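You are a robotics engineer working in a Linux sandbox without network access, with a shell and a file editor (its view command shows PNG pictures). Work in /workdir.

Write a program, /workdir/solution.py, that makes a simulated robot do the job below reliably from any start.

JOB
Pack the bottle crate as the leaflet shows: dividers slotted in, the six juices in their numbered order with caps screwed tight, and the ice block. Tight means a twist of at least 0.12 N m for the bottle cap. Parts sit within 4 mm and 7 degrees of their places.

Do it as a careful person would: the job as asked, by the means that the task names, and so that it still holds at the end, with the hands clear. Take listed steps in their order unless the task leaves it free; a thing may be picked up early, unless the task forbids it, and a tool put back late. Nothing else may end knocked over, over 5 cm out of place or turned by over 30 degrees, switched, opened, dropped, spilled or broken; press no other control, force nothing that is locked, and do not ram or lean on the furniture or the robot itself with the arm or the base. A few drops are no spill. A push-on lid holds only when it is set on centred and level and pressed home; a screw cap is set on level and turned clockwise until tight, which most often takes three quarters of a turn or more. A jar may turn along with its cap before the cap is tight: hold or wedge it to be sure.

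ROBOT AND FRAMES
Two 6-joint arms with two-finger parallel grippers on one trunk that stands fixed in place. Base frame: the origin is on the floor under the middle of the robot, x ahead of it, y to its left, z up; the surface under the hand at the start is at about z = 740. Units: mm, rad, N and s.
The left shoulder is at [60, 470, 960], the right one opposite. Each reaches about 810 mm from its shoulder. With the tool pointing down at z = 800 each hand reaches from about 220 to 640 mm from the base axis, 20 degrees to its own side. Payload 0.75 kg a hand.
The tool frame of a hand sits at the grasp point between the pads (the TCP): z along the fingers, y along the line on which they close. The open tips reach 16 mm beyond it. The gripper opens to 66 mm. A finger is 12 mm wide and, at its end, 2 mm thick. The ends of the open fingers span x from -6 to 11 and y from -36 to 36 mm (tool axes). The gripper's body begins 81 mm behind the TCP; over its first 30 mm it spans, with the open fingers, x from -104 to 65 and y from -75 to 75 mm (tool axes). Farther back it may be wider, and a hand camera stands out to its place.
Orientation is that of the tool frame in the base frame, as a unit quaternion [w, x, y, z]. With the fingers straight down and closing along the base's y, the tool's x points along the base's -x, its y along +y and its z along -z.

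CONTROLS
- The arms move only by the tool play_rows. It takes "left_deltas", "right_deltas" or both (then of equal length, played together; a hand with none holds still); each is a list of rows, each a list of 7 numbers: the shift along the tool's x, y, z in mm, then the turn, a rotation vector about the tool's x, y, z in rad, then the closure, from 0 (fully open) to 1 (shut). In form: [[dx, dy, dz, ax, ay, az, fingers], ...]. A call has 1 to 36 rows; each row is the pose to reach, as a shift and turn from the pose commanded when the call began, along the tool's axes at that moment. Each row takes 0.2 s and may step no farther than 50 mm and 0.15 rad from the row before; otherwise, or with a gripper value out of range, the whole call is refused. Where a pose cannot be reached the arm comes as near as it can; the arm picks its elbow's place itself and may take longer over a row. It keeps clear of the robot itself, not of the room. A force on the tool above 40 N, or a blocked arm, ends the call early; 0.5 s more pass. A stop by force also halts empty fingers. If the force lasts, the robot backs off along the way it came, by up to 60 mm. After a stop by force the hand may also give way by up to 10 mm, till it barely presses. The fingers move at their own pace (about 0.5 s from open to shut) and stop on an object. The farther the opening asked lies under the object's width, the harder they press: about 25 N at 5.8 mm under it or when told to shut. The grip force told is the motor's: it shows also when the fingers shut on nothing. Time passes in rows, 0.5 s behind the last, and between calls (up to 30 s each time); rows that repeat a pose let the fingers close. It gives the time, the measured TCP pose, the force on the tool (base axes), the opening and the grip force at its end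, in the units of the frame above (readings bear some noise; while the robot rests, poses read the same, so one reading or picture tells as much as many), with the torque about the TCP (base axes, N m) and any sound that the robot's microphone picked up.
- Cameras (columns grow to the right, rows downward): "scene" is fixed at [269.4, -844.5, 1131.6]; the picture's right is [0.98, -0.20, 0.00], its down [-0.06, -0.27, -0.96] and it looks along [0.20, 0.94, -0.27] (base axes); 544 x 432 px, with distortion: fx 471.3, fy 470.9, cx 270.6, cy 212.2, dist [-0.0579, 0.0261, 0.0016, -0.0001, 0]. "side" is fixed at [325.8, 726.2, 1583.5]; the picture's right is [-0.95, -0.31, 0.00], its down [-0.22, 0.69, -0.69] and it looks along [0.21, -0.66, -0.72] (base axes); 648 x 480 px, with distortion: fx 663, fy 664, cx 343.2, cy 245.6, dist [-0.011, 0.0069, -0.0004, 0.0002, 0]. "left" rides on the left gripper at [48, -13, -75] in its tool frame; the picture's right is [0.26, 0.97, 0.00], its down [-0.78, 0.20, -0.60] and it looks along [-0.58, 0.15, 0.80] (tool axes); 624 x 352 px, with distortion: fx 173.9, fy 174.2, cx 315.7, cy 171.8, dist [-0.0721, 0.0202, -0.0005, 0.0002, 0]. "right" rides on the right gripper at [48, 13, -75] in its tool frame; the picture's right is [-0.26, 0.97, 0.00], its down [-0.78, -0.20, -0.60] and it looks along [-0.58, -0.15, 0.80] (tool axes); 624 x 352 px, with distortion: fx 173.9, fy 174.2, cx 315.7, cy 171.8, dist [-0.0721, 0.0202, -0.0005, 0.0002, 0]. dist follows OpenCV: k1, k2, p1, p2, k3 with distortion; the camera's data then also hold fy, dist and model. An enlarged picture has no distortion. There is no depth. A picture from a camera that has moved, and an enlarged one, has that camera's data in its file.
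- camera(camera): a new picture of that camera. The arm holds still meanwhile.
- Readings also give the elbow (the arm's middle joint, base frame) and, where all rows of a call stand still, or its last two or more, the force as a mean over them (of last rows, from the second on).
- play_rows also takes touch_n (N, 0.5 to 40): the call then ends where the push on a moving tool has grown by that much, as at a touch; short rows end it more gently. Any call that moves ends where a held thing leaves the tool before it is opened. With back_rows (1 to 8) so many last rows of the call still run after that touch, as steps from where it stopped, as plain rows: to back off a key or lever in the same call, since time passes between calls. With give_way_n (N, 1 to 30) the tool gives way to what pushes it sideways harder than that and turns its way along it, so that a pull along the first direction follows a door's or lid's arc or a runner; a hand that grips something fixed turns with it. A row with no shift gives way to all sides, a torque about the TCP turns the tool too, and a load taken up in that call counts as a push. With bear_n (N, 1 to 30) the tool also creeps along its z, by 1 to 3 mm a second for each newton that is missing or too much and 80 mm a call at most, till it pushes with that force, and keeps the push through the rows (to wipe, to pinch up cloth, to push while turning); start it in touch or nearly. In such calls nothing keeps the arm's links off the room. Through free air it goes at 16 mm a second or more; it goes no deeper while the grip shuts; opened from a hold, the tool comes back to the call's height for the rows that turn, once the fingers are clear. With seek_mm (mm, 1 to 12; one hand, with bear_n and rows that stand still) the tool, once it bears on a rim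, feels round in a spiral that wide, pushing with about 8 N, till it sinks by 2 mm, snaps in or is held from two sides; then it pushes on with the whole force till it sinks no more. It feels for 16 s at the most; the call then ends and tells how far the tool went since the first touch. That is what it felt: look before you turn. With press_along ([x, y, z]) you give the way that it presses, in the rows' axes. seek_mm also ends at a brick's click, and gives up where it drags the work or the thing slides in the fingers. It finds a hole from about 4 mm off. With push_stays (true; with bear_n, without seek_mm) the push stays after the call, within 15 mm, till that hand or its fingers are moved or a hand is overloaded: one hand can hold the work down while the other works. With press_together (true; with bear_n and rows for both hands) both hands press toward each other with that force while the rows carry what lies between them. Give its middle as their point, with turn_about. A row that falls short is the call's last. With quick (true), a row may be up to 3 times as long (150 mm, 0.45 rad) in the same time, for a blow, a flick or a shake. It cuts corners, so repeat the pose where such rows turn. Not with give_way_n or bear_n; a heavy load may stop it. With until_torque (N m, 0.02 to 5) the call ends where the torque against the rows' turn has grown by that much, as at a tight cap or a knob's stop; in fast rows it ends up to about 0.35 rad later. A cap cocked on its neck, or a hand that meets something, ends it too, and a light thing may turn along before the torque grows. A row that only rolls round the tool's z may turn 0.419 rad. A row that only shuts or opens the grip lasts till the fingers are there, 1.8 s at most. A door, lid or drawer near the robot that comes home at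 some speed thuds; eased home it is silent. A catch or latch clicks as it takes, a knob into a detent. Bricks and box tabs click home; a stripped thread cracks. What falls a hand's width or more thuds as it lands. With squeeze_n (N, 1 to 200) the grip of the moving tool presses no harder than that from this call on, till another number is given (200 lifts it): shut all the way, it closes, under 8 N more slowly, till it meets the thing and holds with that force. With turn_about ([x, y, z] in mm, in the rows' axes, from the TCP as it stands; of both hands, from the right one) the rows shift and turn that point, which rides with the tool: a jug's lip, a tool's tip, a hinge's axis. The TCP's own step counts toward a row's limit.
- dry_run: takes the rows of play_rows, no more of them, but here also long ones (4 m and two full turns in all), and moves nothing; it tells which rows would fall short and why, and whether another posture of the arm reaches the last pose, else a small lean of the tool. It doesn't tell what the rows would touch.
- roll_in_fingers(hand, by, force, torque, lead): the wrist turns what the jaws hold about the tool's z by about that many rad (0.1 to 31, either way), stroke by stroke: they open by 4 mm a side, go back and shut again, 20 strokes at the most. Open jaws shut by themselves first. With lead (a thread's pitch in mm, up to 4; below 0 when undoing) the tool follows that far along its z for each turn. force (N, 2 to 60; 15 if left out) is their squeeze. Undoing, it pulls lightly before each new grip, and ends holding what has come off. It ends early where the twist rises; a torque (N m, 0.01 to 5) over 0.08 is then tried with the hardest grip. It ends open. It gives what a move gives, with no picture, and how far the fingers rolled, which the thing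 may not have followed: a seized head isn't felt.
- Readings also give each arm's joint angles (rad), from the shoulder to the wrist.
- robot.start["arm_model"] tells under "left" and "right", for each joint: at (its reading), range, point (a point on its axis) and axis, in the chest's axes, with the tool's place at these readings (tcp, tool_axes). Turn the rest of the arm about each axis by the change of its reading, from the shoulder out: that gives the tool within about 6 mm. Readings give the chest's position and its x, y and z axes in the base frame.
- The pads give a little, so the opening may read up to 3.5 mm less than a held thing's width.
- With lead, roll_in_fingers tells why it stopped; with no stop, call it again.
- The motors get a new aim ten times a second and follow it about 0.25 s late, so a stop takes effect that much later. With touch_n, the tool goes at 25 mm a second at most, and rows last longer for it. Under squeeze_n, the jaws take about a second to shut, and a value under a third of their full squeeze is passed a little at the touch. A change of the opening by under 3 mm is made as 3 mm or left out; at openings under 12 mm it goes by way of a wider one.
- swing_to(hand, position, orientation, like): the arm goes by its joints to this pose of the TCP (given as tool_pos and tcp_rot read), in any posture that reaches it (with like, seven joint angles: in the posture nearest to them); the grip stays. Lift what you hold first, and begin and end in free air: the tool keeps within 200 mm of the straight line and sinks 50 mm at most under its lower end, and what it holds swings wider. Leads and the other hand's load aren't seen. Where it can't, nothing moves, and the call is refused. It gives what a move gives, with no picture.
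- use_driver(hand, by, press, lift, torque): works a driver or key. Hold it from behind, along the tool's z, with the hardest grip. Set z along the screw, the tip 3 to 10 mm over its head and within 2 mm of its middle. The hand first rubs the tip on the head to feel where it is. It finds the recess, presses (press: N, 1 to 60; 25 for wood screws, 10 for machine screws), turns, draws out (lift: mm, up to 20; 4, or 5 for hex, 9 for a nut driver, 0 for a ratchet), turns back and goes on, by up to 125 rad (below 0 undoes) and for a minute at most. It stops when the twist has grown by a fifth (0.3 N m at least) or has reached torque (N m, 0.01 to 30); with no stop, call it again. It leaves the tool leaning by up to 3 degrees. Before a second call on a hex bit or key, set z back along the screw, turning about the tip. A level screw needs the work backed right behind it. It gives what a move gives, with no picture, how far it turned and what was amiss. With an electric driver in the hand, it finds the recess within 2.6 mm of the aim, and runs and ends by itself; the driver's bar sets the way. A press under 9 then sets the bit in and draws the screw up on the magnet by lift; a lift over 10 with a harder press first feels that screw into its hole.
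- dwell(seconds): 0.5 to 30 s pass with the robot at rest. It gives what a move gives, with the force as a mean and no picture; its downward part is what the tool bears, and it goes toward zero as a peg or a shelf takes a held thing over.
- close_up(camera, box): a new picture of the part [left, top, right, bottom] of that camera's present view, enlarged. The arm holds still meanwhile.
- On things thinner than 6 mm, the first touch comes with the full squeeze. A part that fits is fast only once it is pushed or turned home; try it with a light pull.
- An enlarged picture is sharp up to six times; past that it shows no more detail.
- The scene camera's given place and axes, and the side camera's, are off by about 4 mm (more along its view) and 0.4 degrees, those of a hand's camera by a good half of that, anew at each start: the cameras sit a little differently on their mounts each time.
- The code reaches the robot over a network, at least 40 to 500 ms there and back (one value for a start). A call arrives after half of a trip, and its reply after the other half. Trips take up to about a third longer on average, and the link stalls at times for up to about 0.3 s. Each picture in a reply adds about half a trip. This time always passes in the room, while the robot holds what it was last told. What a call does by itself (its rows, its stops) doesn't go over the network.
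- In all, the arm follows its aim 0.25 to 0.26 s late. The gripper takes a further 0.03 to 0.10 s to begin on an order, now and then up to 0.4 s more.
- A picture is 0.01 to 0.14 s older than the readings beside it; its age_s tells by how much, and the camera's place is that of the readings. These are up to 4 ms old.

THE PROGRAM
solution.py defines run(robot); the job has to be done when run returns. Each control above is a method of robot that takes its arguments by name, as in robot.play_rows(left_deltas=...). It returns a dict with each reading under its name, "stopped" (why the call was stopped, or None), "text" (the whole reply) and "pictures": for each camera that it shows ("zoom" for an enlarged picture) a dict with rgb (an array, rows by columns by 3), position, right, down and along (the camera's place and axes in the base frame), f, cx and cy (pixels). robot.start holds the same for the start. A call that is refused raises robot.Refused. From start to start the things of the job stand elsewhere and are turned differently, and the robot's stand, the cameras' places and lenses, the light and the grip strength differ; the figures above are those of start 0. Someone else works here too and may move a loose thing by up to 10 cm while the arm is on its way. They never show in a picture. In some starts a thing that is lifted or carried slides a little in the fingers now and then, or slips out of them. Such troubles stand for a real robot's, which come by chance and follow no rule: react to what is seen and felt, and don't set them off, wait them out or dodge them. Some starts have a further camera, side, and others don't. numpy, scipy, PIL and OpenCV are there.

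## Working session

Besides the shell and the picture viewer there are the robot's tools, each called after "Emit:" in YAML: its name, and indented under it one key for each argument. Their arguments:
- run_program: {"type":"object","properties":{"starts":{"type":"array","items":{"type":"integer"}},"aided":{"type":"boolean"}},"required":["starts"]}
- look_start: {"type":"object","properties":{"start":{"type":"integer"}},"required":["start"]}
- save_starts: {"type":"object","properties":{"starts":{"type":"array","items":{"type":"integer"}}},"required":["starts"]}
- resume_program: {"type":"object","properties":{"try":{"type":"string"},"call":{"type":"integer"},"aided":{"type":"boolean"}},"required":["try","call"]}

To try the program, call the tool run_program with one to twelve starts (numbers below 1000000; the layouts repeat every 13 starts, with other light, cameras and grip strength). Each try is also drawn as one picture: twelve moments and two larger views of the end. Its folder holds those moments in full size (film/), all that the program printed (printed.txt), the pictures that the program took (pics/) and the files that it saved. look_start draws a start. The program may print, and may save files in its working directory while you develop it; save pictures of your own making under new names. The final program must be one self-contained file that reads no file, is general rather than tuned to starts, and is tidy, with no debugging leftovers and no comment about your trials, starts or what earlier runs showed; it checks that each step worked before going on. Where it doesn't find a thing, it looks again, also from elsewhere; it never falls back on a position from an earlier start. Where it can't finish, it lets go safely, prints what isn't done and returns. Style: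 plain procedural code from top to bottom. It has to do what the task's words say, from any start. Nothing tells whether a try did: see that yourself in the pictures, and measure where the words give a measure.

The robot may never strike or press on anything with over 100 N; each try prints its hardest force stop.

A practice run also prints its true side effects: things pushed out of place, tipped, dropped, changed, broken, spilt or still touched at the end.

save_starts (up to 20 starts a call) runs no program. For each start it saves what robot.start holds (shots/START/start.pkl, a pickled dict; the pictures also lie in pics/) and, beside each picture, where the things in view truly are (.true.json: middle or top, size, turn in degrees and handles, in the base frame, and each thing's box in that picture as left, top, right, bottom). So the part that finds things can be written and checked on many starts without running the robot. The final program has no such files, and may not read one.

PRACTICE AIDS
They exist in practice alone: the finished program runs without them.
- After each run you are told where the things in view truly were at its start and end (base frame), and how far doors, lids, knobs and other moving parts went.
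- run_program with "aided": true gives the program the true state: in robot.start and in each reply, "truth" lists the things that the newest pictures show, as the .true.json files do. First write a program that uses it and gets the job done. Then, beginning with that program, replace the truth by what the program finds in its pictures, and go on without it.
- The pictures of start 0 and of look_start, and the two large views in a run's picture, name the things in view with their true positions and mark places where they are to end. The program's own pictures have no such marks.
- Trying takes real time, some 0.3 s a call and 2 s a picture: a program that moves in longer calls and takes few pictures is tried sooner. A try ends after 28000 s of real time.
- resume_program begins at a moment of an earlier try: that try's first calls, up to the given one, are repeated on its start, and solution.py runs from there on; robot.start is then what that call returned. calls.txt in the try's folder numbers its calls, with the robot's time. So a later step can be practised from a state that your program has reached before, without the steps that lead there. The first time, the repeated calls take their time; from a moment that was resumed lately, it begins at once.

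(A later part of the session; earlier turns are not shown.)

View /workdir/m.png

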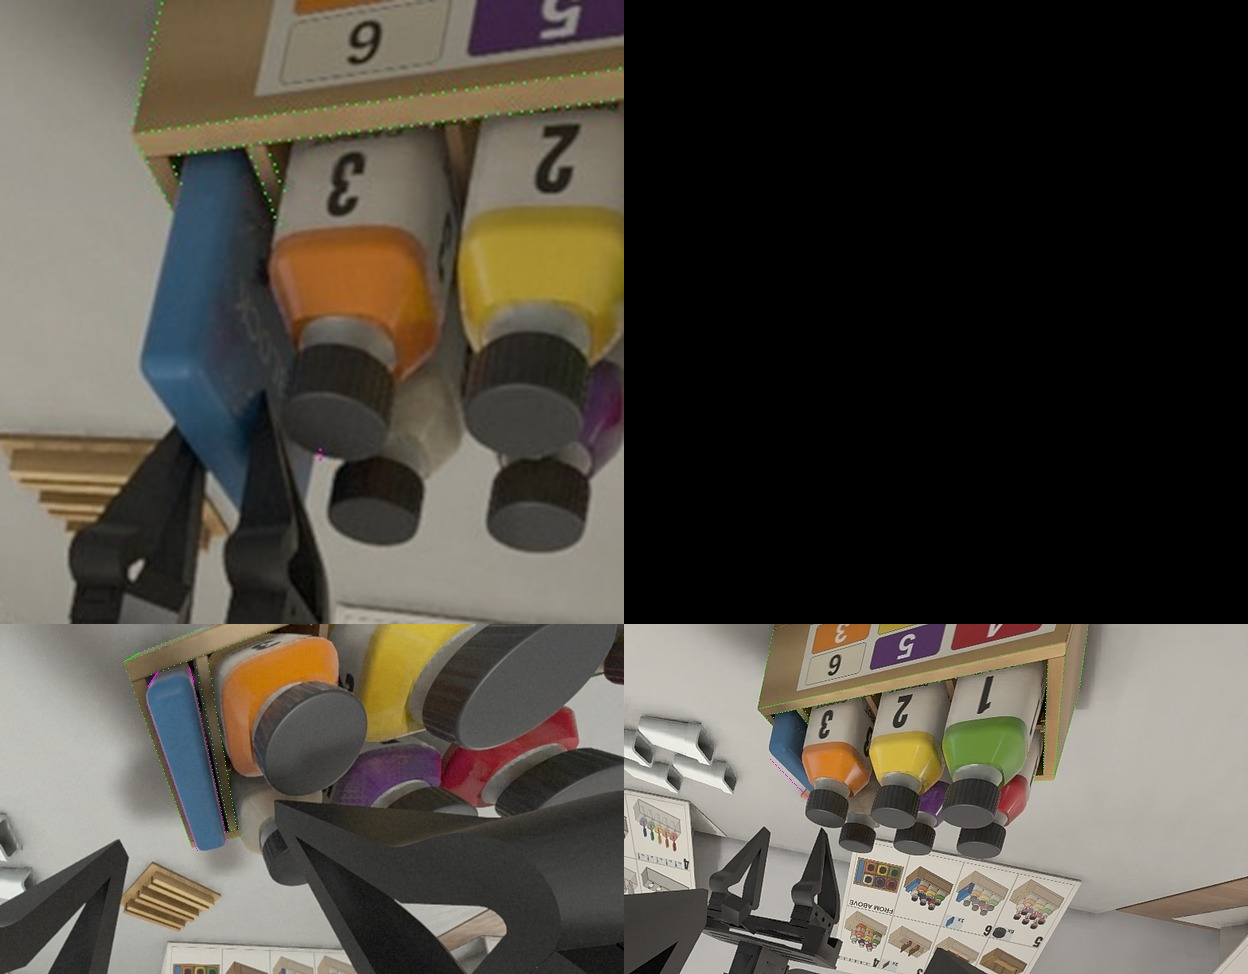

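```bash
cd /workdir; wc -l src/*.py; cat src/pz_job.py
```

```text
   162 src/p1_base.py
   171 src/p2_shapes.py
   193 src/p3_fit.py
   218 src/p4_arm.py
   205 src/p5_plan.py
    78 src/p6_calibrate.py
   114 src/p7_find.py
   134 src/p8_survey.py
   242 src/pa_look.py
   166 src/pb_grip.py
   259 src/pc_hands.py
   598 src/pz_job.py
  2540 total
# ---------------------------------------------------------------- the steps of the job

RIM = HEIGHT["crate"] - FLOOR
RISE = {"long": RIM + 8, "short": RIM + 8, "bottle": 138.0, "ice": 142.0, "cap": 142.0}
SEARCH = ((0, 0, 0), (0, 0, 0), (0, 0, 0), (0, 1.3, 0), (0, -1.3, 0), (0, 0, 1), (0, 0, -1), (1.3, 0, 0), (-1.3, 0, 0))
AIM = {"long": 0.9, "short": 0.9, "bottle": 1.3, "ice": 1.3, "cap": 2.5}


def awkwardness(crate, slack=0.0):
    """How hard a crate in this pose is to pack; None if the hands can't do it."""
    divider_hand = nearest_hand(world["rack"]["T"][:3, 3])
    cells, ice = seat_places(crate, "bottle"), seat_places(crate, "ice")
    slots = [] if all(map(packed, DIVIDERS)) else seat_places(crate, "long") + seat_places(crate, "short")
    if (corners(dict(kind="crate", T=crate))[:, 0].min() < PLATFORM[0] + 35 - slack
            or any(reach_to(nearest_hand(p), p) > UPRIGHT_REACH - 10 + slack for p in cells + ice)
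            or any(reach_to(divider_hand, p) > UPRIGHT_REACH + slack for p in slots)):
        return None
    cost = sum(np.clip((reach_to(nearest_hand(world[name]["T"][:3, 3]), p) - 560) / 120, 0, 1.2) ** 2 for name, p in zip(BOTTLES, cells))
    able = {hand: sum(reach_to(hand, p) < UPRIGHT_REACH - 10 for p in cells) for hand in SIDE}
    return cost + 2 * sum(max(sum(nearest_hand(world[name]["T"][:3, 3]) == hand for name in CAPS) - able[hand], 0) for hand in SIDE)


def clear_and_slide(name, handle, options):
    """Slide a thing to the best of the goals, after setting aside what is in the way."""

    def examine(option):
        near = obstacles(swept(name, option["goal"]), around(name), 12)
        return None if near is None or gap_to_clutter(swept(name, option["goal"])) < 10 else 1.5 * len(near)

    for option in itertools.islice(best_first(options, examine), 15):
        goal = option["goal"]
        plan = with_room(name, lambda: plan_slide(name, handle, goal), goal if name == "crate" else world["crate"]["T"])
        if plan:
            return slide_thing(plan)
    raise Trouble(f"the {name} can't be brought within reach")


def bring_crate_near():
    start = level(world["crate"]["T"])
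    if awkwardness(start, 15 if packed("long") else 10) is not None:
        return
    options = []
    for x, y, _ in table_grid((380, 0), (100, 200), 20):
        for turn in np.radians([0, -15, 15, -30, 30, -45, 45, -60, 60]):
            goal = upright(x, y, TABLE, yaw_of(start) + turn)
            cost = awkwardness(goal)
            if cost is not None:
                options.append(dict(goal=goal, cost=cost + abs(turn) + norm(goal[:3, 3] - start[:3, 3]) / 200))
    clear_and_slide("crate", "crate", options)


def seats_for(name, seat):
    turns = {"bottle": 4, "cap": 12}.get(world[name]["kind"], 2)
    return [seat @ upright(0, 0, 0, 2 * PI * k / turns) for k in range(turns)]


def bring_rack_near():
    """Slide the rack till the dividers in it can be taken with the fingers square on them."""
    start, hand = level(world["rack"]["T"]), nearest_hand(world["rack"]["T"][:3, 3])
    inside = [thing for thing in world.values() if thing.get("base") == "rack"]
    world["rack"].setdefault("home", start)
    options = []
    for x, y, _ in table_grid(start[:2, 3], (180, 180), 12):
        for turn in np.radians([0, -12, 12, -24, 24]):
            goal = upright(x, y, TABLE, yaw_of(start) + turn)
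            far = goal @ max(inside, key=lambda thing: reach_to(hand, thing["T"][:3, 3]))["seat"]
            if 520 < reach_to(hand, far[:3, 3]) < 670:
                leans = [lean for lean in LEANS[:3] for heading in (0, PI)
                         if reach_to(hand, wrist_of(far @ pinch((0, 0, 48), heading, lean))) < REACH - 22]
                if leans:
                    options.append(dict(goal=goal, cost=norm(goal[:3, 3] - start[:3, 3]) / 60 + abs(turn) + 2 * leans[0]))
    clear_and_slide("rack", min(inside, key=lambda thing: reach_to(hand, thing["T"][:3, 3]))["name"], options)


def rack_displacement():
    """How far the rack stands from where it was taken, as a share of what is still tidy."""
    now, home = level(world["rack"]["T"]), world["rack"].get("home", level(world["rack"]["T"]))
    return max(norm(now[:3, 3] - home[:3, 3]) / 44, angle_between(now, home) / (26 * DEG))


def return_rack():
    for _ in range(2):
        rack, away = world["rack"], rack_displacement()
        plans = (plan_slide("rack", "rack", between(rack["home"], level(rack["T"]), share / away)) for share in (0.2, 0.45, 0.7, 0.85) if away > 1)
        plan = next((plan for plan in plans if plan and not plan["obstacles"]), None)
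        if plan:
            slide_thing(plan)


# ---------------------------------------------------------------- putting things in

def seat_pose(hand, base, seat):
    """Where the held thing is to be; a cap keeps the turn about its axis that it has."""
    T, held = world[base]["T"] @ seat, held_things()[0]
    return T @ upright(0, 0, 0, yaw_of(inv(T) @ held["T"])) if held["kind"] == "cap" else T


def off_seat(hand, base, seat):
    return inv(seat_pose(hand, base, seat)) @ held_things()[0]["T"]


def hold_at(hand, base, seat):
    return tool_for(hand, seat_pose(hand, base, seat))


def check_held(hand, base):
    for _ in range(2):
        if measure_held(hand, True, None if base == "crate" else base):
            return
        carry(hand, raised(tool(hand), 6), 6)
    raise Trouble(f"the {arms[hand]['held']} was not seen in the fingers")


def line_up(hand, base, seat, within):
    """Hold the thing at this seat in the air, by what both cameras see."""
    for _ in range(4):
        check_held(hand, base)
        D = off_seat(hand, base, seat)
        foot = corners(dict(held_things()[0], T=np.eye(4)))[::2]
        error = np.abs(apply(D, foot) - foot).max(0)
        trace("line up", D[:3, 3], rotvec(D) / DEG)  #DBG
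        if error[:2].max() < within and error[2] < 2 + within and angle_between(D, np.eye(4)) < within * 1.5 * DEG:
            return
        goal = hold_at(hand, base, seat)
        carry(hand, goal, 8)
        settle(hand, goal, 0.5 * within, 2)


def lower(hand, base, seat, step):
    """Bring the held thing to the seat; tells how far it stays above it."""
    goal = hold_at(hand, base, seat)
    carry(hand, goal, step, False)
    trace("lowered", seat[2, 3], tool(hand)[:3, 3] - goal[:3, 3], link["now"][hand + "_contact_force"])  #DBG
    return tool(hand)[2, 3] - goal[2, 3]


def foot_over(hand, seat):
    """The corners of the held thing's foot in the frame of this seat, as the cameras show them."""
    check_held(hand, "crate")
    foot = corners(dict(held_things()[0], T=off_seat(hand, "crate", seat)))[::2]
    trace("entered", foot[:, 2].max(), foot.mean(0), foot[:2].mean(0), foot[2:].mean(0))  #DBG
    return foot


def pass_rim(hand, seat):
    """Lower the held thing a little way into the crate; tells whether it got in, and along which way to try it next."""
    if arms[hand]["held"] not in DIVIDERS:
        entry = raised(seat, RIM - 13)
        return lower(hand, "crate", entry, 5) <= 4 and foot_over(hand, entry)[:, 2].max() < 5, 0.0
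    entry = raised(seat, RIM - 10)
    lower(hand, "crate", entry, 5)
    foot = foot_over(hand, entry)
    high, low = foot[foot[:, 2].argmax()], foot[foot[:, 2].argmin()]
    one_end_on_rim = high[2] > 7.8 and low[2] < high[2] - 3
    return high[2] < 4 and np.abs(foot[:, 1]).max() < 7, -np.sign(high[0]) * one_end_on_rim


def ease_down(hand, seat, drop):
    """Lower the held thing from below the rim to its seat in short steps; tells whether nothing held it up."""
    heights = np.linspace(RIM - 13, drop - 2, 4 if drop else 5)[1:]
    return all(lower(hand, "crate", raised(seat, height), 6) < 5 + max(2 - height, 0) for height in heights)


def enter(hand, plan):
    """Line the held thing up over its seat in the crate and ease it in; where it catches, try a little to each side."""
    kind, seat, along = world[plan["name"]]["kind"], plan["seat"], 0.0
    for x, y, turn in SEARCH:
        aim = seat @ upright(x + along, y, 0, turn * DEG)
        line_up(hand, "crate", raised(aim, RIM + 8), AIM[kind])
        arms[hand]["plan"]["entered"], way = pass_rim(hand, aim)
        if arms[hand]["plan"]["entered"] and ease_down(hand, aim, plan["drop"]):
            return
        trace("CAUGHT", way)  #DBG
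        arms[hand]["plan"]["entered"], along = False, np.clip(along + 1.2 * way, -3, 3)
        carry(hand, within_reach(hand, raised(tool(hand), RIM + 12 - off_seat(hand, "crate", seat)[2, 3])), 8, False)
    raise Trouble(f"the {plan['name']} does not go in")


def seat_error(hand, name, seat):
    """How a thing that was let go in the crate lies in the frame of its seat; None if it is not seen there."""
    thing = dict(world[name], slack=(2, 2, 6, 0.05, 0.05, 0.1))
    points = THING_BALLS[thing["kind"]][::2, :3]
    views = look_into_crate(hand, thing, apply(thing["T"], points[points[:, 2] > 50]))
    guesses = [world["crate"]["T"] @ raised(seat, z) for z in (0, 6, 12)]
    thing = best_fit(views, thing, guesses, in_the_way(name), ((6, 5, 4, 3, 2.5),))
    refine_together(views, [thing])
    D = inv(world["crate"]["T"] @ seat) @ thing["T"]
    trace("seated", name, len(views), D[:3, 3], rotvec(D) / DEG, thing["score"], thing["count"], thing["spread"][:3], truth_error(thing))  #DBG
    return D if thing["score"] > 0.8 * GOOD[thing["kind"]] else None


def plan_into_crate(name, seat):
    kind = world[name]["kind"]
    plan = plan_move(name, seats_for(name, world["crate"]["T"] @ seat), RISE[kind], 1.0 if name in DIVIDERS else 0.65, 36 if kind == "ice" else 0)
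    return plan and dict(plan, seat=inv(world["crate"]["T"]) @ plan["goal"])


def note_packed(name, seat):
    world[name].update(base="crate", seat=seat)
    put_down(name, world["crate"]["T"] @ seat)


def press_home(hand, name, seat, error):
    """Push a divider or the ice block down with the shut fingers, near its higher end."""
    kind = world[name]["kind"]
    top = world["crate"]["T"] @ seat @ shift(-math.copysign(0.25 * HALF_LENGTH[kind], error[0, 2]), 0, HEIGHT[kind])
    things, rise = others_than(name), error[2, 3] + 15
    for lean, heading in itertools.product(LEANS[:3], np.radians([90, 270, 0, 180])):
        goal = top @ tool_at((0, 0, 0), heading, lean) @ shift(-FINGER_X, 0, -TIP)
        if strain(hand, (goal, raised(goal, rise + 45))) is not None and gap_to_things(coming_to(hand, goal, 0), things) > 1.5:
            set_fingers(hand, 0)
            travel(hand, raised(goal, rise + 45))
            slide(hand, raised(goal, rise), 15)
            settle(hand, raised(goal, rise))
            slide(hand, raised(goal, -6), 4, False)
            slide(hand, raised(goal, rise + 45), 15)
            set_fingers(hand, OPENING)
            return


def put_in_crate(plan):
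    name, hand, seat = plan["name"], plan["hand"], plan["seat"]
    kind = world[name]["kind"]
    travel(hand, hold_at(hand, "crate", raised(seat, RISE[kind])))
    if RISE[kind] > RIM + 8:
        line_up(hand, "crate", raised(seat, RISE[kind]), 4.0)
        lower(hand, "crate", raised(seat, RIM + 8), 15)
    enter(hand, plan)
    note_packed(let_go(hand, 6 if plan["drop"] else 10), seat)
    set_fingers(hand, OPENING)
    for _ in range(2):
        error = seat_error(hand, name, seat)
        if error is None or kind == "bottle" or error[2, 3] + HALF_LENGTH[kind] * abs(error[0, 2]) < 3.5:
            break
        trace("PRESS HOME", name)  #DBG
        press_home(hand, name, seat, error)


# ---------------------------------------------------------------- screwing caps on

CAP_ON, CAP_TIGHT, CAP_HOLD = 119.0, 115.5, 19.0
LEAD, THREAD = 0.47, 7.5
PRESS = 3.0
ROLL = 2.65
WRIST_STIFFNESS = 8.5
TIGHT = 0.28
WEDGED = 19.5 * DEG
HOOK = 18 * DEG


def roll_of(hand):
    """The wrist's angle, clockwise from above."""
    return -SIDE[hand] * joints(hand)[5]


def twist(hand, angle, sink=0.0):
    """Push the tool so far down, then turn it clockwise; tells the torque against it."""
    aim = arms[hand]["aim"] @ shift(0, 0, sink)
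    steps = int(abs(angle) / 0.39) + 1
    stopped = play(hand, ([aim] if sink else []) + [aim @ upright(0, 0, 0, angle * min(i + 1, steps) / steps) for i in range(steps + 1)])
    if stopped:
        raise Trouble(f"the {hand} hand was stopped while turning: {stopped}")
    lag = -SIDE[hand] * (inverse(hand, arms[hand]["aim"], np.inf)[5] - link["now"][hand + "_joint angles"][6])
    return (WRIST_STIFFNESS * lag + link["now"][hand + "_moment"][2]) / 2


def over_cap(hand, bottle, turned):
    """The tool's pose over the middle of the bottle's cell, at the height of a cap that was turned so far."""
    height = max(CAP_ON - LEAD * turned, CAP_TIGHT) + CAP_HOLD
    return tool_at(apply(world["crate"]["T"], (*CELLS[BOTTLES.index(bottle) + 1], FLOOR + height)), yaw_of(tool(hand) @ pose(rot_y(PI))))


def regrip(hand, bottle, turned):
    """With the fingers open round the cap, wind the wrist back and grip it."""
    set_fingers(hand, THICKNESS["cap"] + 12)
    settle(hand, over_cap(hand, bottle, turned), 2.0, 2)
    twist(hand, -ROLL - roll_of(hand))
    settle(hand, over_cap(hand, bottle, turned), 1.0)
    trace("centred", tool(hand)[:3, 3] - over_cap(hand, bottle, turned)[:3, 3])  #DBG
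    take_hold(hand, cap_of(bottle), THICKNESS["cap"])


def tighten(hand, bottle, turned):
    """Turn the cap till it is tight; tells by how much, or None if it never gets tight."""
    torques = [0.0]
    for _ in range(60):
        step = 0.1 if torques[-1] > 0.13 else 0.3 if 6.2 < turned < 12 else 1.05 if turned < 6.2 else 0.6
        if roll_of(hand) + step > ROLL + 0.1 or (turned < 6.2 and roll_of(hand) > ROLL - 0.6):
            regrip(hand, bottle, turned)
        torques.append(twist(hand, step, LEAD * step * (turned < THREAD)))
        turned += step
        if torques[-1] > TIGHT or min(torques[-4:]) > 0.19:
            trace("tight", turned, np.round(torques, 2).tolist(), "z", tool(hand)[2, 3], link["now"][hand + "_contact_force"])  #DBG
            return turned
    return None


def straighten(hand):
    """A bottle turns along with its cap till it wedges in its cell; turn it back. Tells whether the cap stayed tight."""
    square = roll_of(hand) - WEDGED
    torques = twist(hand, -0.5 * WEDGED - 0.04), twist(hand, square - roll_of(hand))
    trace("straighten", np.round(torques, 2).tolist())  #DBG
    return min(torques) > -0.13


def cap_height(hand, bottle):
    """How high the cap sits on its bottle, as the cameras show it; None if they don't."""
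    cap = dict(world[cap_of(bottle)], slack=(2, 2, 3, 0.01, 0.01, 0.01))
    views = look_into_crate(hand, cap, apply(world[bottle]["T"], np.vstack([ring(24, (70, 90)), ring(CAP_RADIUS, (115, 135))])))
    standing = fit_standing(views, bottle, np.radians([0, -10, 10]))
    cap = best_fit(views, cap, [raised(standing["T"], CAP_TIGHT + z) for z in (0, 3)], in_the_way(cap["name"]), ((6, 5, 4, 3, 2.5),))
    refine_together(views, [standing, cap])
    height = (inv(standing["T"]) @ cap["T"])[2, 3]
    trace("capped", bottle, len(views), height, cap["score"], standing["score"], truth_error(cap), truth_error(standing), truth_error(world["crate"]))  #DBG
    return height if cap["score"] > 0.8 * GOOD["cap"] and standing["score"] > 0.8 * GOOD["bottle"] else None


def plan_cap(bottle, cap, hand):
    return plan_move(cap, seats_for(cap, raised(level(world[bottle]["T"], TABLE + FLOOR), CAP_ON)), 35, max_lean=0.01, hands=[hand])


def hook_over(hand, bottle):
    """Tip the cap, catch the neck with its low edge, level it about that edge and press it down."""
    top = seat_pose(hand, bottle, shift(0, 0, HEIGHT["bottle"]))
    low = top[:3, :3].T @ tool(hand)[:3, 1] * (1, 1, 0)
    low *= math.copysign(1 / norm(low), top[:3, :3] @ low @ (SHOULDER[hand] - top[:3, 3]))
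    axis, pull, ahead = cross(np.array([0, 0, 1.0]), low), top[:3, :3] @ low, np.zeros(3)

    def edge_at(out, z, tilt):
        return tool_for(hand, top @ pose(rot(tilt * axis), (NECK_RADIUS + 1 + out) * low + (0, 0, z)) @ shift(*-(NECK_RADIUS + 1) * low))

    stages = [edge_at(4, 5, HOOK), edge_at(3.5, -3, HOOK), edge_at(-2.5, -4.5, HOOK), edge_at(-3.5, -6, 0.7 * HOOK), edge_at(-3, -7, 0.2 * HOOK),
              edge_at(0, CAP_ON - HEIGHT["bottle"] - PRESS, 0)]
    carry(hand, stages[0], 8)
    settle(hand, stages[0], 1.0, 2)
    for stage in stages[1:]:
        carry(hand, shift(*ahead) @ stage, 3, False)
        if stage is stages[2]:
            lag = stage[:3, 3] - tool(hand)[:3, 3]
            ahead = np.clip(0.8 * (lag - pull * (lag @ pull)), -3, 3)
        trace("stage", tool(hand)[:3, 3] - stage[:3, 3], "low", top[:3, :3] @ low)  #DBG
    trace("hooked", tool(hand)[:3, 3] - stages[-1][:3, 3], link["now"][hand + "_contact_force"])  #DBG
    if not measure_held(hand, True, bottle):
        return tool(hand)[2, 3] - stages[-1][2, 3] < PRESS + 2
    D = off_seat(hand, bottle, shift(0, 0, CAP_ON))
    trace("sits", D[:3, 3], tilt_of(D) / DEG)  #DBG
    return D[2, 3] < 4 and tilt_of(D) < 9 * DEG and norm(D[:2, 3]) < 10


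def wound_back(hand, T):
    """The tool's pose T, rolled so that the wrist has all its clockwise turn ahead."""
    return T @ upright(0, 0, 0, -ROLL + SIDE[hand] * inverse(hand, T, np.inf)[5])


def set_cap_on(plan, bottle):
    hand, cap, seat = plan["hand"], plan["name"], shift(0, 0, CAP_ON)
    pick(plan)
    travel(hand, wound_back(hand, tool_for(hand, raised(plan["goal"], 30))))
    for within in (AIM["cap"], 1.5, 1.5):
        line_up(hand, bottle, raised(seat, 22), within)
        if hook_over(hand, bottle):
            break
        trace("REHOOK")  #DBG
        carry(hand, hold_at(hand, bottle, raised(seat, 22)), 6, False)
    else:
        raise Trouble(f"the cap did not go on the {bottle}")
    arms[hand].update(held=None, grip=None)
    world[cap].update(base=bottle, seat=seat, T=world[bottle]["T"] @ seat, turned=0.6)
    twist(hand, 0.6)
    slide(hand, over_cap(hand, bottle, 2.0), free=False)


def grip_cap(hand, bottle, turned):
    """Come down on a cap that sits on its bottle and grip it."""
    set_fingers(hand, THICKNESS["cap"] + 12)
    slide(hand, over_cap(hand, bottle, turned), 10)
    regrip(hand, bottle, turned)


def screw_tight(hand, bottle):
    """Screw down the cap that the hand grips and leave the bottle square in its cell; in doubt, grip and try it again."""
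    cap = world[cap_of(bottle)]
    for attempt in range(3):
        turned = tighten(hand, bottle, cap["turned"])
        if turned is None:
            raise Trouble(f"the cap of the {bottle} does not get tight")
        sure = straighten(hand) and (turned > THREAD or turned < cap["turned"] + 1.2)
        cap.update(turned=turned, seat=shift(0, 0, CAP_TIGHT), T=raised(world[bottle]["T"], CAP_TIGHT))
        set_fingers(hand, THICKNESS["cap"] + 12)
        settle(hand, over_cap(hand, bottle, turned), 2.5, 1)
        slide(hand, within_reach(hand, raised(tool(hand), 45)), 15)
        set_fingers(hand, OPENING)
        height = cap_height(hand, bottle)
        if attempt == 2 or (sure and (attempt or (height is not None and height < CAP_TIGHT + 3))):
            break
        trace("RETIGHTEN", sure, height)  #DBG
        grip_cap(hand, bottle, turned)
    cap["tight"] = True


def go_back_to_cap(bottle):
    """Finish a cap that was set on but not seen to be tight."""
    hand, cap = nearest_hand(world[bottle]["T"][:3, 3]), world[cap_of(bottle)]
    travel(hand, wound_back(hand, tool_at(apply(cap["T"], (0, 0, CAP_HOLD + 45)))))
    look_into_crate(hand, cap, corners(cap))
    grip_cap(hand, bottle, cap["turned"])
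    screw_tight(hand, bottle)


# ---------------------------------------------------------------- the job

def packed(name):
    return world.get(name, {}).get("base") == "crate"


def cap_of(bottle):
    return next((name for name, thing in world.items() if thing.get("base") == bottle), None)


def capped(bottle):
    return world.get(cap_of(bottle), {}).get("tight", False)


def take_for_crate(name, seat):
    """Pick a thing up for its seat; if no hand can do both in one go, bring the thing nearer first."""
    for last_try in (False, False, True):
        plan = with_room(name, lambda: plan_into_crate(name, seat), world["crate"]["T"])
        if plan or last_try:
            break
        if world[name].get("base") == "rack":
            bring_rack_near()
        else:
            set_aside(name, users_of(name, world["crate"]["T"]), world["crate"]["T"])
    if plan is None:
        raise Trouble(f"no hand can put the {name} in")
    pick(plan)
    return plan


def pack(name, seat):
    if not packed(name):
        put_in_crate(next((arm["plan"] for arm in arms.values() if arm["held"] == name), None) or take_for_crate(name, seat))
        checkpoint(name)  #DBG


def upright_hands(name):
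    """The hands that reach a thing with their fingers straight down."""
    place, reach = world[name]["T"][:3, 3], UPRIGHT_REACH + 12 * (name in CAPS)
    return [hand for hand in SIDE if reach_to(hand, place) < reach] or [nearest_hand(place)]


def cap_next_bottle():
    """Cap the bottle and take the cap that leave the most choice for the rest."""

    def effort(choice):
        bottle, cap, hand = choice
        far = reach_to(hand, world[cap]["T"][:3, 3])
        return (5 * (far > UPRIGHT_REACH + 12) + 5 * (hand not in upright_hands(cap))
                + len(upright_hands(bottle)) + 0.5 * len(upright_hands(cap)) + far / 1000)

    choices = sorted(((bottle, cap, hand) for bottle in BOTTLES if not cap_of(bottle) for hand in upright_hands(bottle)
                      for cap in CAPS if not world[cap].get("base")), key=effort)
    plans = ((plan_cap(*choice), choice) for choice in choices if effort(choice) < 5)
    bottle, cap, hand = next((choice for plan, choice in plans if plan and not plan["obstacles"]), choices[0])
    for last_try in (False, False, True):
        plan = with_room(cap, lambda: plan_cap(bottle, cap, hand), world["crate"]["T"])
        if plan or last_try:
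            break
        set_aside(cap, [hand], world["crate"]["T"])
    if plan is None:
        raise Trouble(f"no hand can cap the {bottle}")
    set_cap_on(plan, bottle)
    screw_tight(hand, bottle)
    checkpoint(cap)  #DBG


def pack_crate():
    """All the steps that are not done yet, in the leaflet's order."""
    bring_crate_near()
    if len(empty_hands()) == 2:
        free_the_shut_in(world["crate"]["T"])
    for name, seat in zip(DIVIDERS, SEATS["long"] + SEATS["short"]):
        pack(name, seat)
    for name, (x, y) in zip(BOTTLES, CELLS.values()):
        pack(name, shift(x, y, FLOOR))
    while not all(map(capped, BOTTLES)):
        loose = next((bottle for bottle in BOTTLES if cap_of(bottle) and not capped(bottle)), None)
        if loose:
            go_back_to_cap(loose)
        else:
            cap_next_bottle()
    pack("ice", SEATS["ice"][0])
    return_rack()


# ---------------------------------------------------------------- setbacks and the end

SETBACKS, REPEATS = 16, 4


def back_off(hand):
    """Take a hand clear of the things: upward with what it holds, else with opened fingers."""
    arm = arms[hand]
    if arm["held"] and not still_holds(hand):
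        held_things()
        world[arm["held"]]["lost"] = arm["plan"]
        arm.update(held=None, grip=None)
    if arm["held"]:
        foot = corners(held_things()[0])[:, 2].min()
        over_crate = gap_to_things(moved_balls(held_things()[0]["T"], THING_BALLS[held_things()[0]["kind"]]) * (1, 1, 0, 0) + (0, 0, TABLE, 0),
                                   [world["crate"]]) < 10
        clear = TABLE + (FLOOR + RISE[held_things()[0]["kind"]] if over_crate else LIFT)
        if foot < clear:
            slide(hand, within_reach(hand, raised(tool(hand), clear - foot)), 10)
        return
    if tool(hand)[2, 3] < TABLE + 180:
        set_fingers(hand, width(hand) + 10)
        slide(hand, within_reach(hand, backed(tool(hand))), 15)
    set_fingers(hand, OPENING)


def put_back(hand):
    """Stand what the hand holds where it was taken, or else on the nearest free spot."""
    arm, origin = arms[hand], arms[hand]["plan"]["origin"]
    name, kind = arm["held"], world[arm["held"]]["kind"]
    if name in CAPS:
        arm["grip"] = arm["plan"]["grip"]["T"]
    spots = sorted(table_grid(origin[:2, 3], (240, 240), 24), key=lambda spot: norm(spot - origin[:3, 3]))[1:]
    for goal in [origin] + [upright(*spot, yaw_of(origin)) for spot in spots]:
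        G, balls = tool_for(hand, goal), moved_balls(goal, THING_BALLS[kind])
        if strain(hand, (raised(G, -2), raised(G, 25))) is None or too_heavy(hand, shift(*0.03 * (SHOULDER[hand] - G[:3, 3])) @ G, name):
            continue
        room = min(gap_to_things(np.vstack([balls, coming_to(hand, G, width(hand) + 16)]), others_than()), gap_to_clutter(balls) + 15 * (goal is origin))
        free = room > (2 if goal is origin else 15)
        if free and find_way(hand, joints(hand), raised(G, 25), loaded_fingers(width(hand), kind, arm["grip"]), others_than()):
            set_down(hand, goal)
            set_fingers(hand, OPENING)
            return
    raise Trouble(f"there is no spot for the {name}")


def note_lost(name, plan):
    """A thing that left the fingers over its seat may have fallen into it; a divider else falls back into the rack."""
    hand, seat = plan["hand"], plan.get("seat")
    over_seat = seat is not None and norm((world["crate"]["T"] @ seat - world[name]["T"])[:2, 3]) < 15
    if over_seat and (plan.get("entered") or seat_error(hand, name, seat) is not None):
        note_packed(name, seat)
    elif name in DIVIDERS:
        world[name].update(base="rack", T=world["rack"]["T"] @ world[name]["seat"])


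def recover():
    """Free the hands, but for a divider that can't be stood on the table, and find all things anew."""
    for hand in SIDE:
        back_off(hand)
    for hand, arm in arms.items():
        if arm["held"] and arm["held"] not in DIVIDERS:
            put_back(hand)
    for name in list(world):
        if "lost" in world[name]:
            note_lost(name, world[name].pop("lost"))
    look_again()
    checkpoint("recovered")  #DBG


def finish():
    for hand in SIDE:
        try:
            back_off(hand)
            if arms[hand]["held"]:
                put_back(hand)
            travel(hand, resting_pose(hand))
        except Exception as trouble:
            print(f"The {hand} hand stays where it is: {trouble}.")
    undone = ([f"the {name} is not in the crate" for name in DIVIDERS + BOTTLES + ["ice"] if not packed(name)]
              + [f"the {name} has no tight cap" for name in BOTTLES if not capped(name)]
              + ["the rack is not back in its place"] * ("rack" in world and rack_displacement() > 1.1))
    print("Not done: " + "; ".join(undone) + "." if undone else "The crate is packed.")


def run(robot):
    connect(robot)
    setbacks = []
    while len(setbacks) < SETBACKS and not any(setbacks.count(text) >= REPEATS for text in setbacks):
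        try:
            if "crate" not in world:
                look_round()
                checkpoint("survey")  #DBG
            else:
                recover()
            pack_crate()
            break
        except Exception as trouble:
            setbacks.append(str(trouble))
            print(f"Setback: {trouble}.")
            trace("SETBACK", repr(trouble), [f.name + str(f.lineno) for f in _tb.extract_tb(trouble.__traceback__)][2:])  #DBG
            checkpoint("setback")  #DBG
    finish()
```

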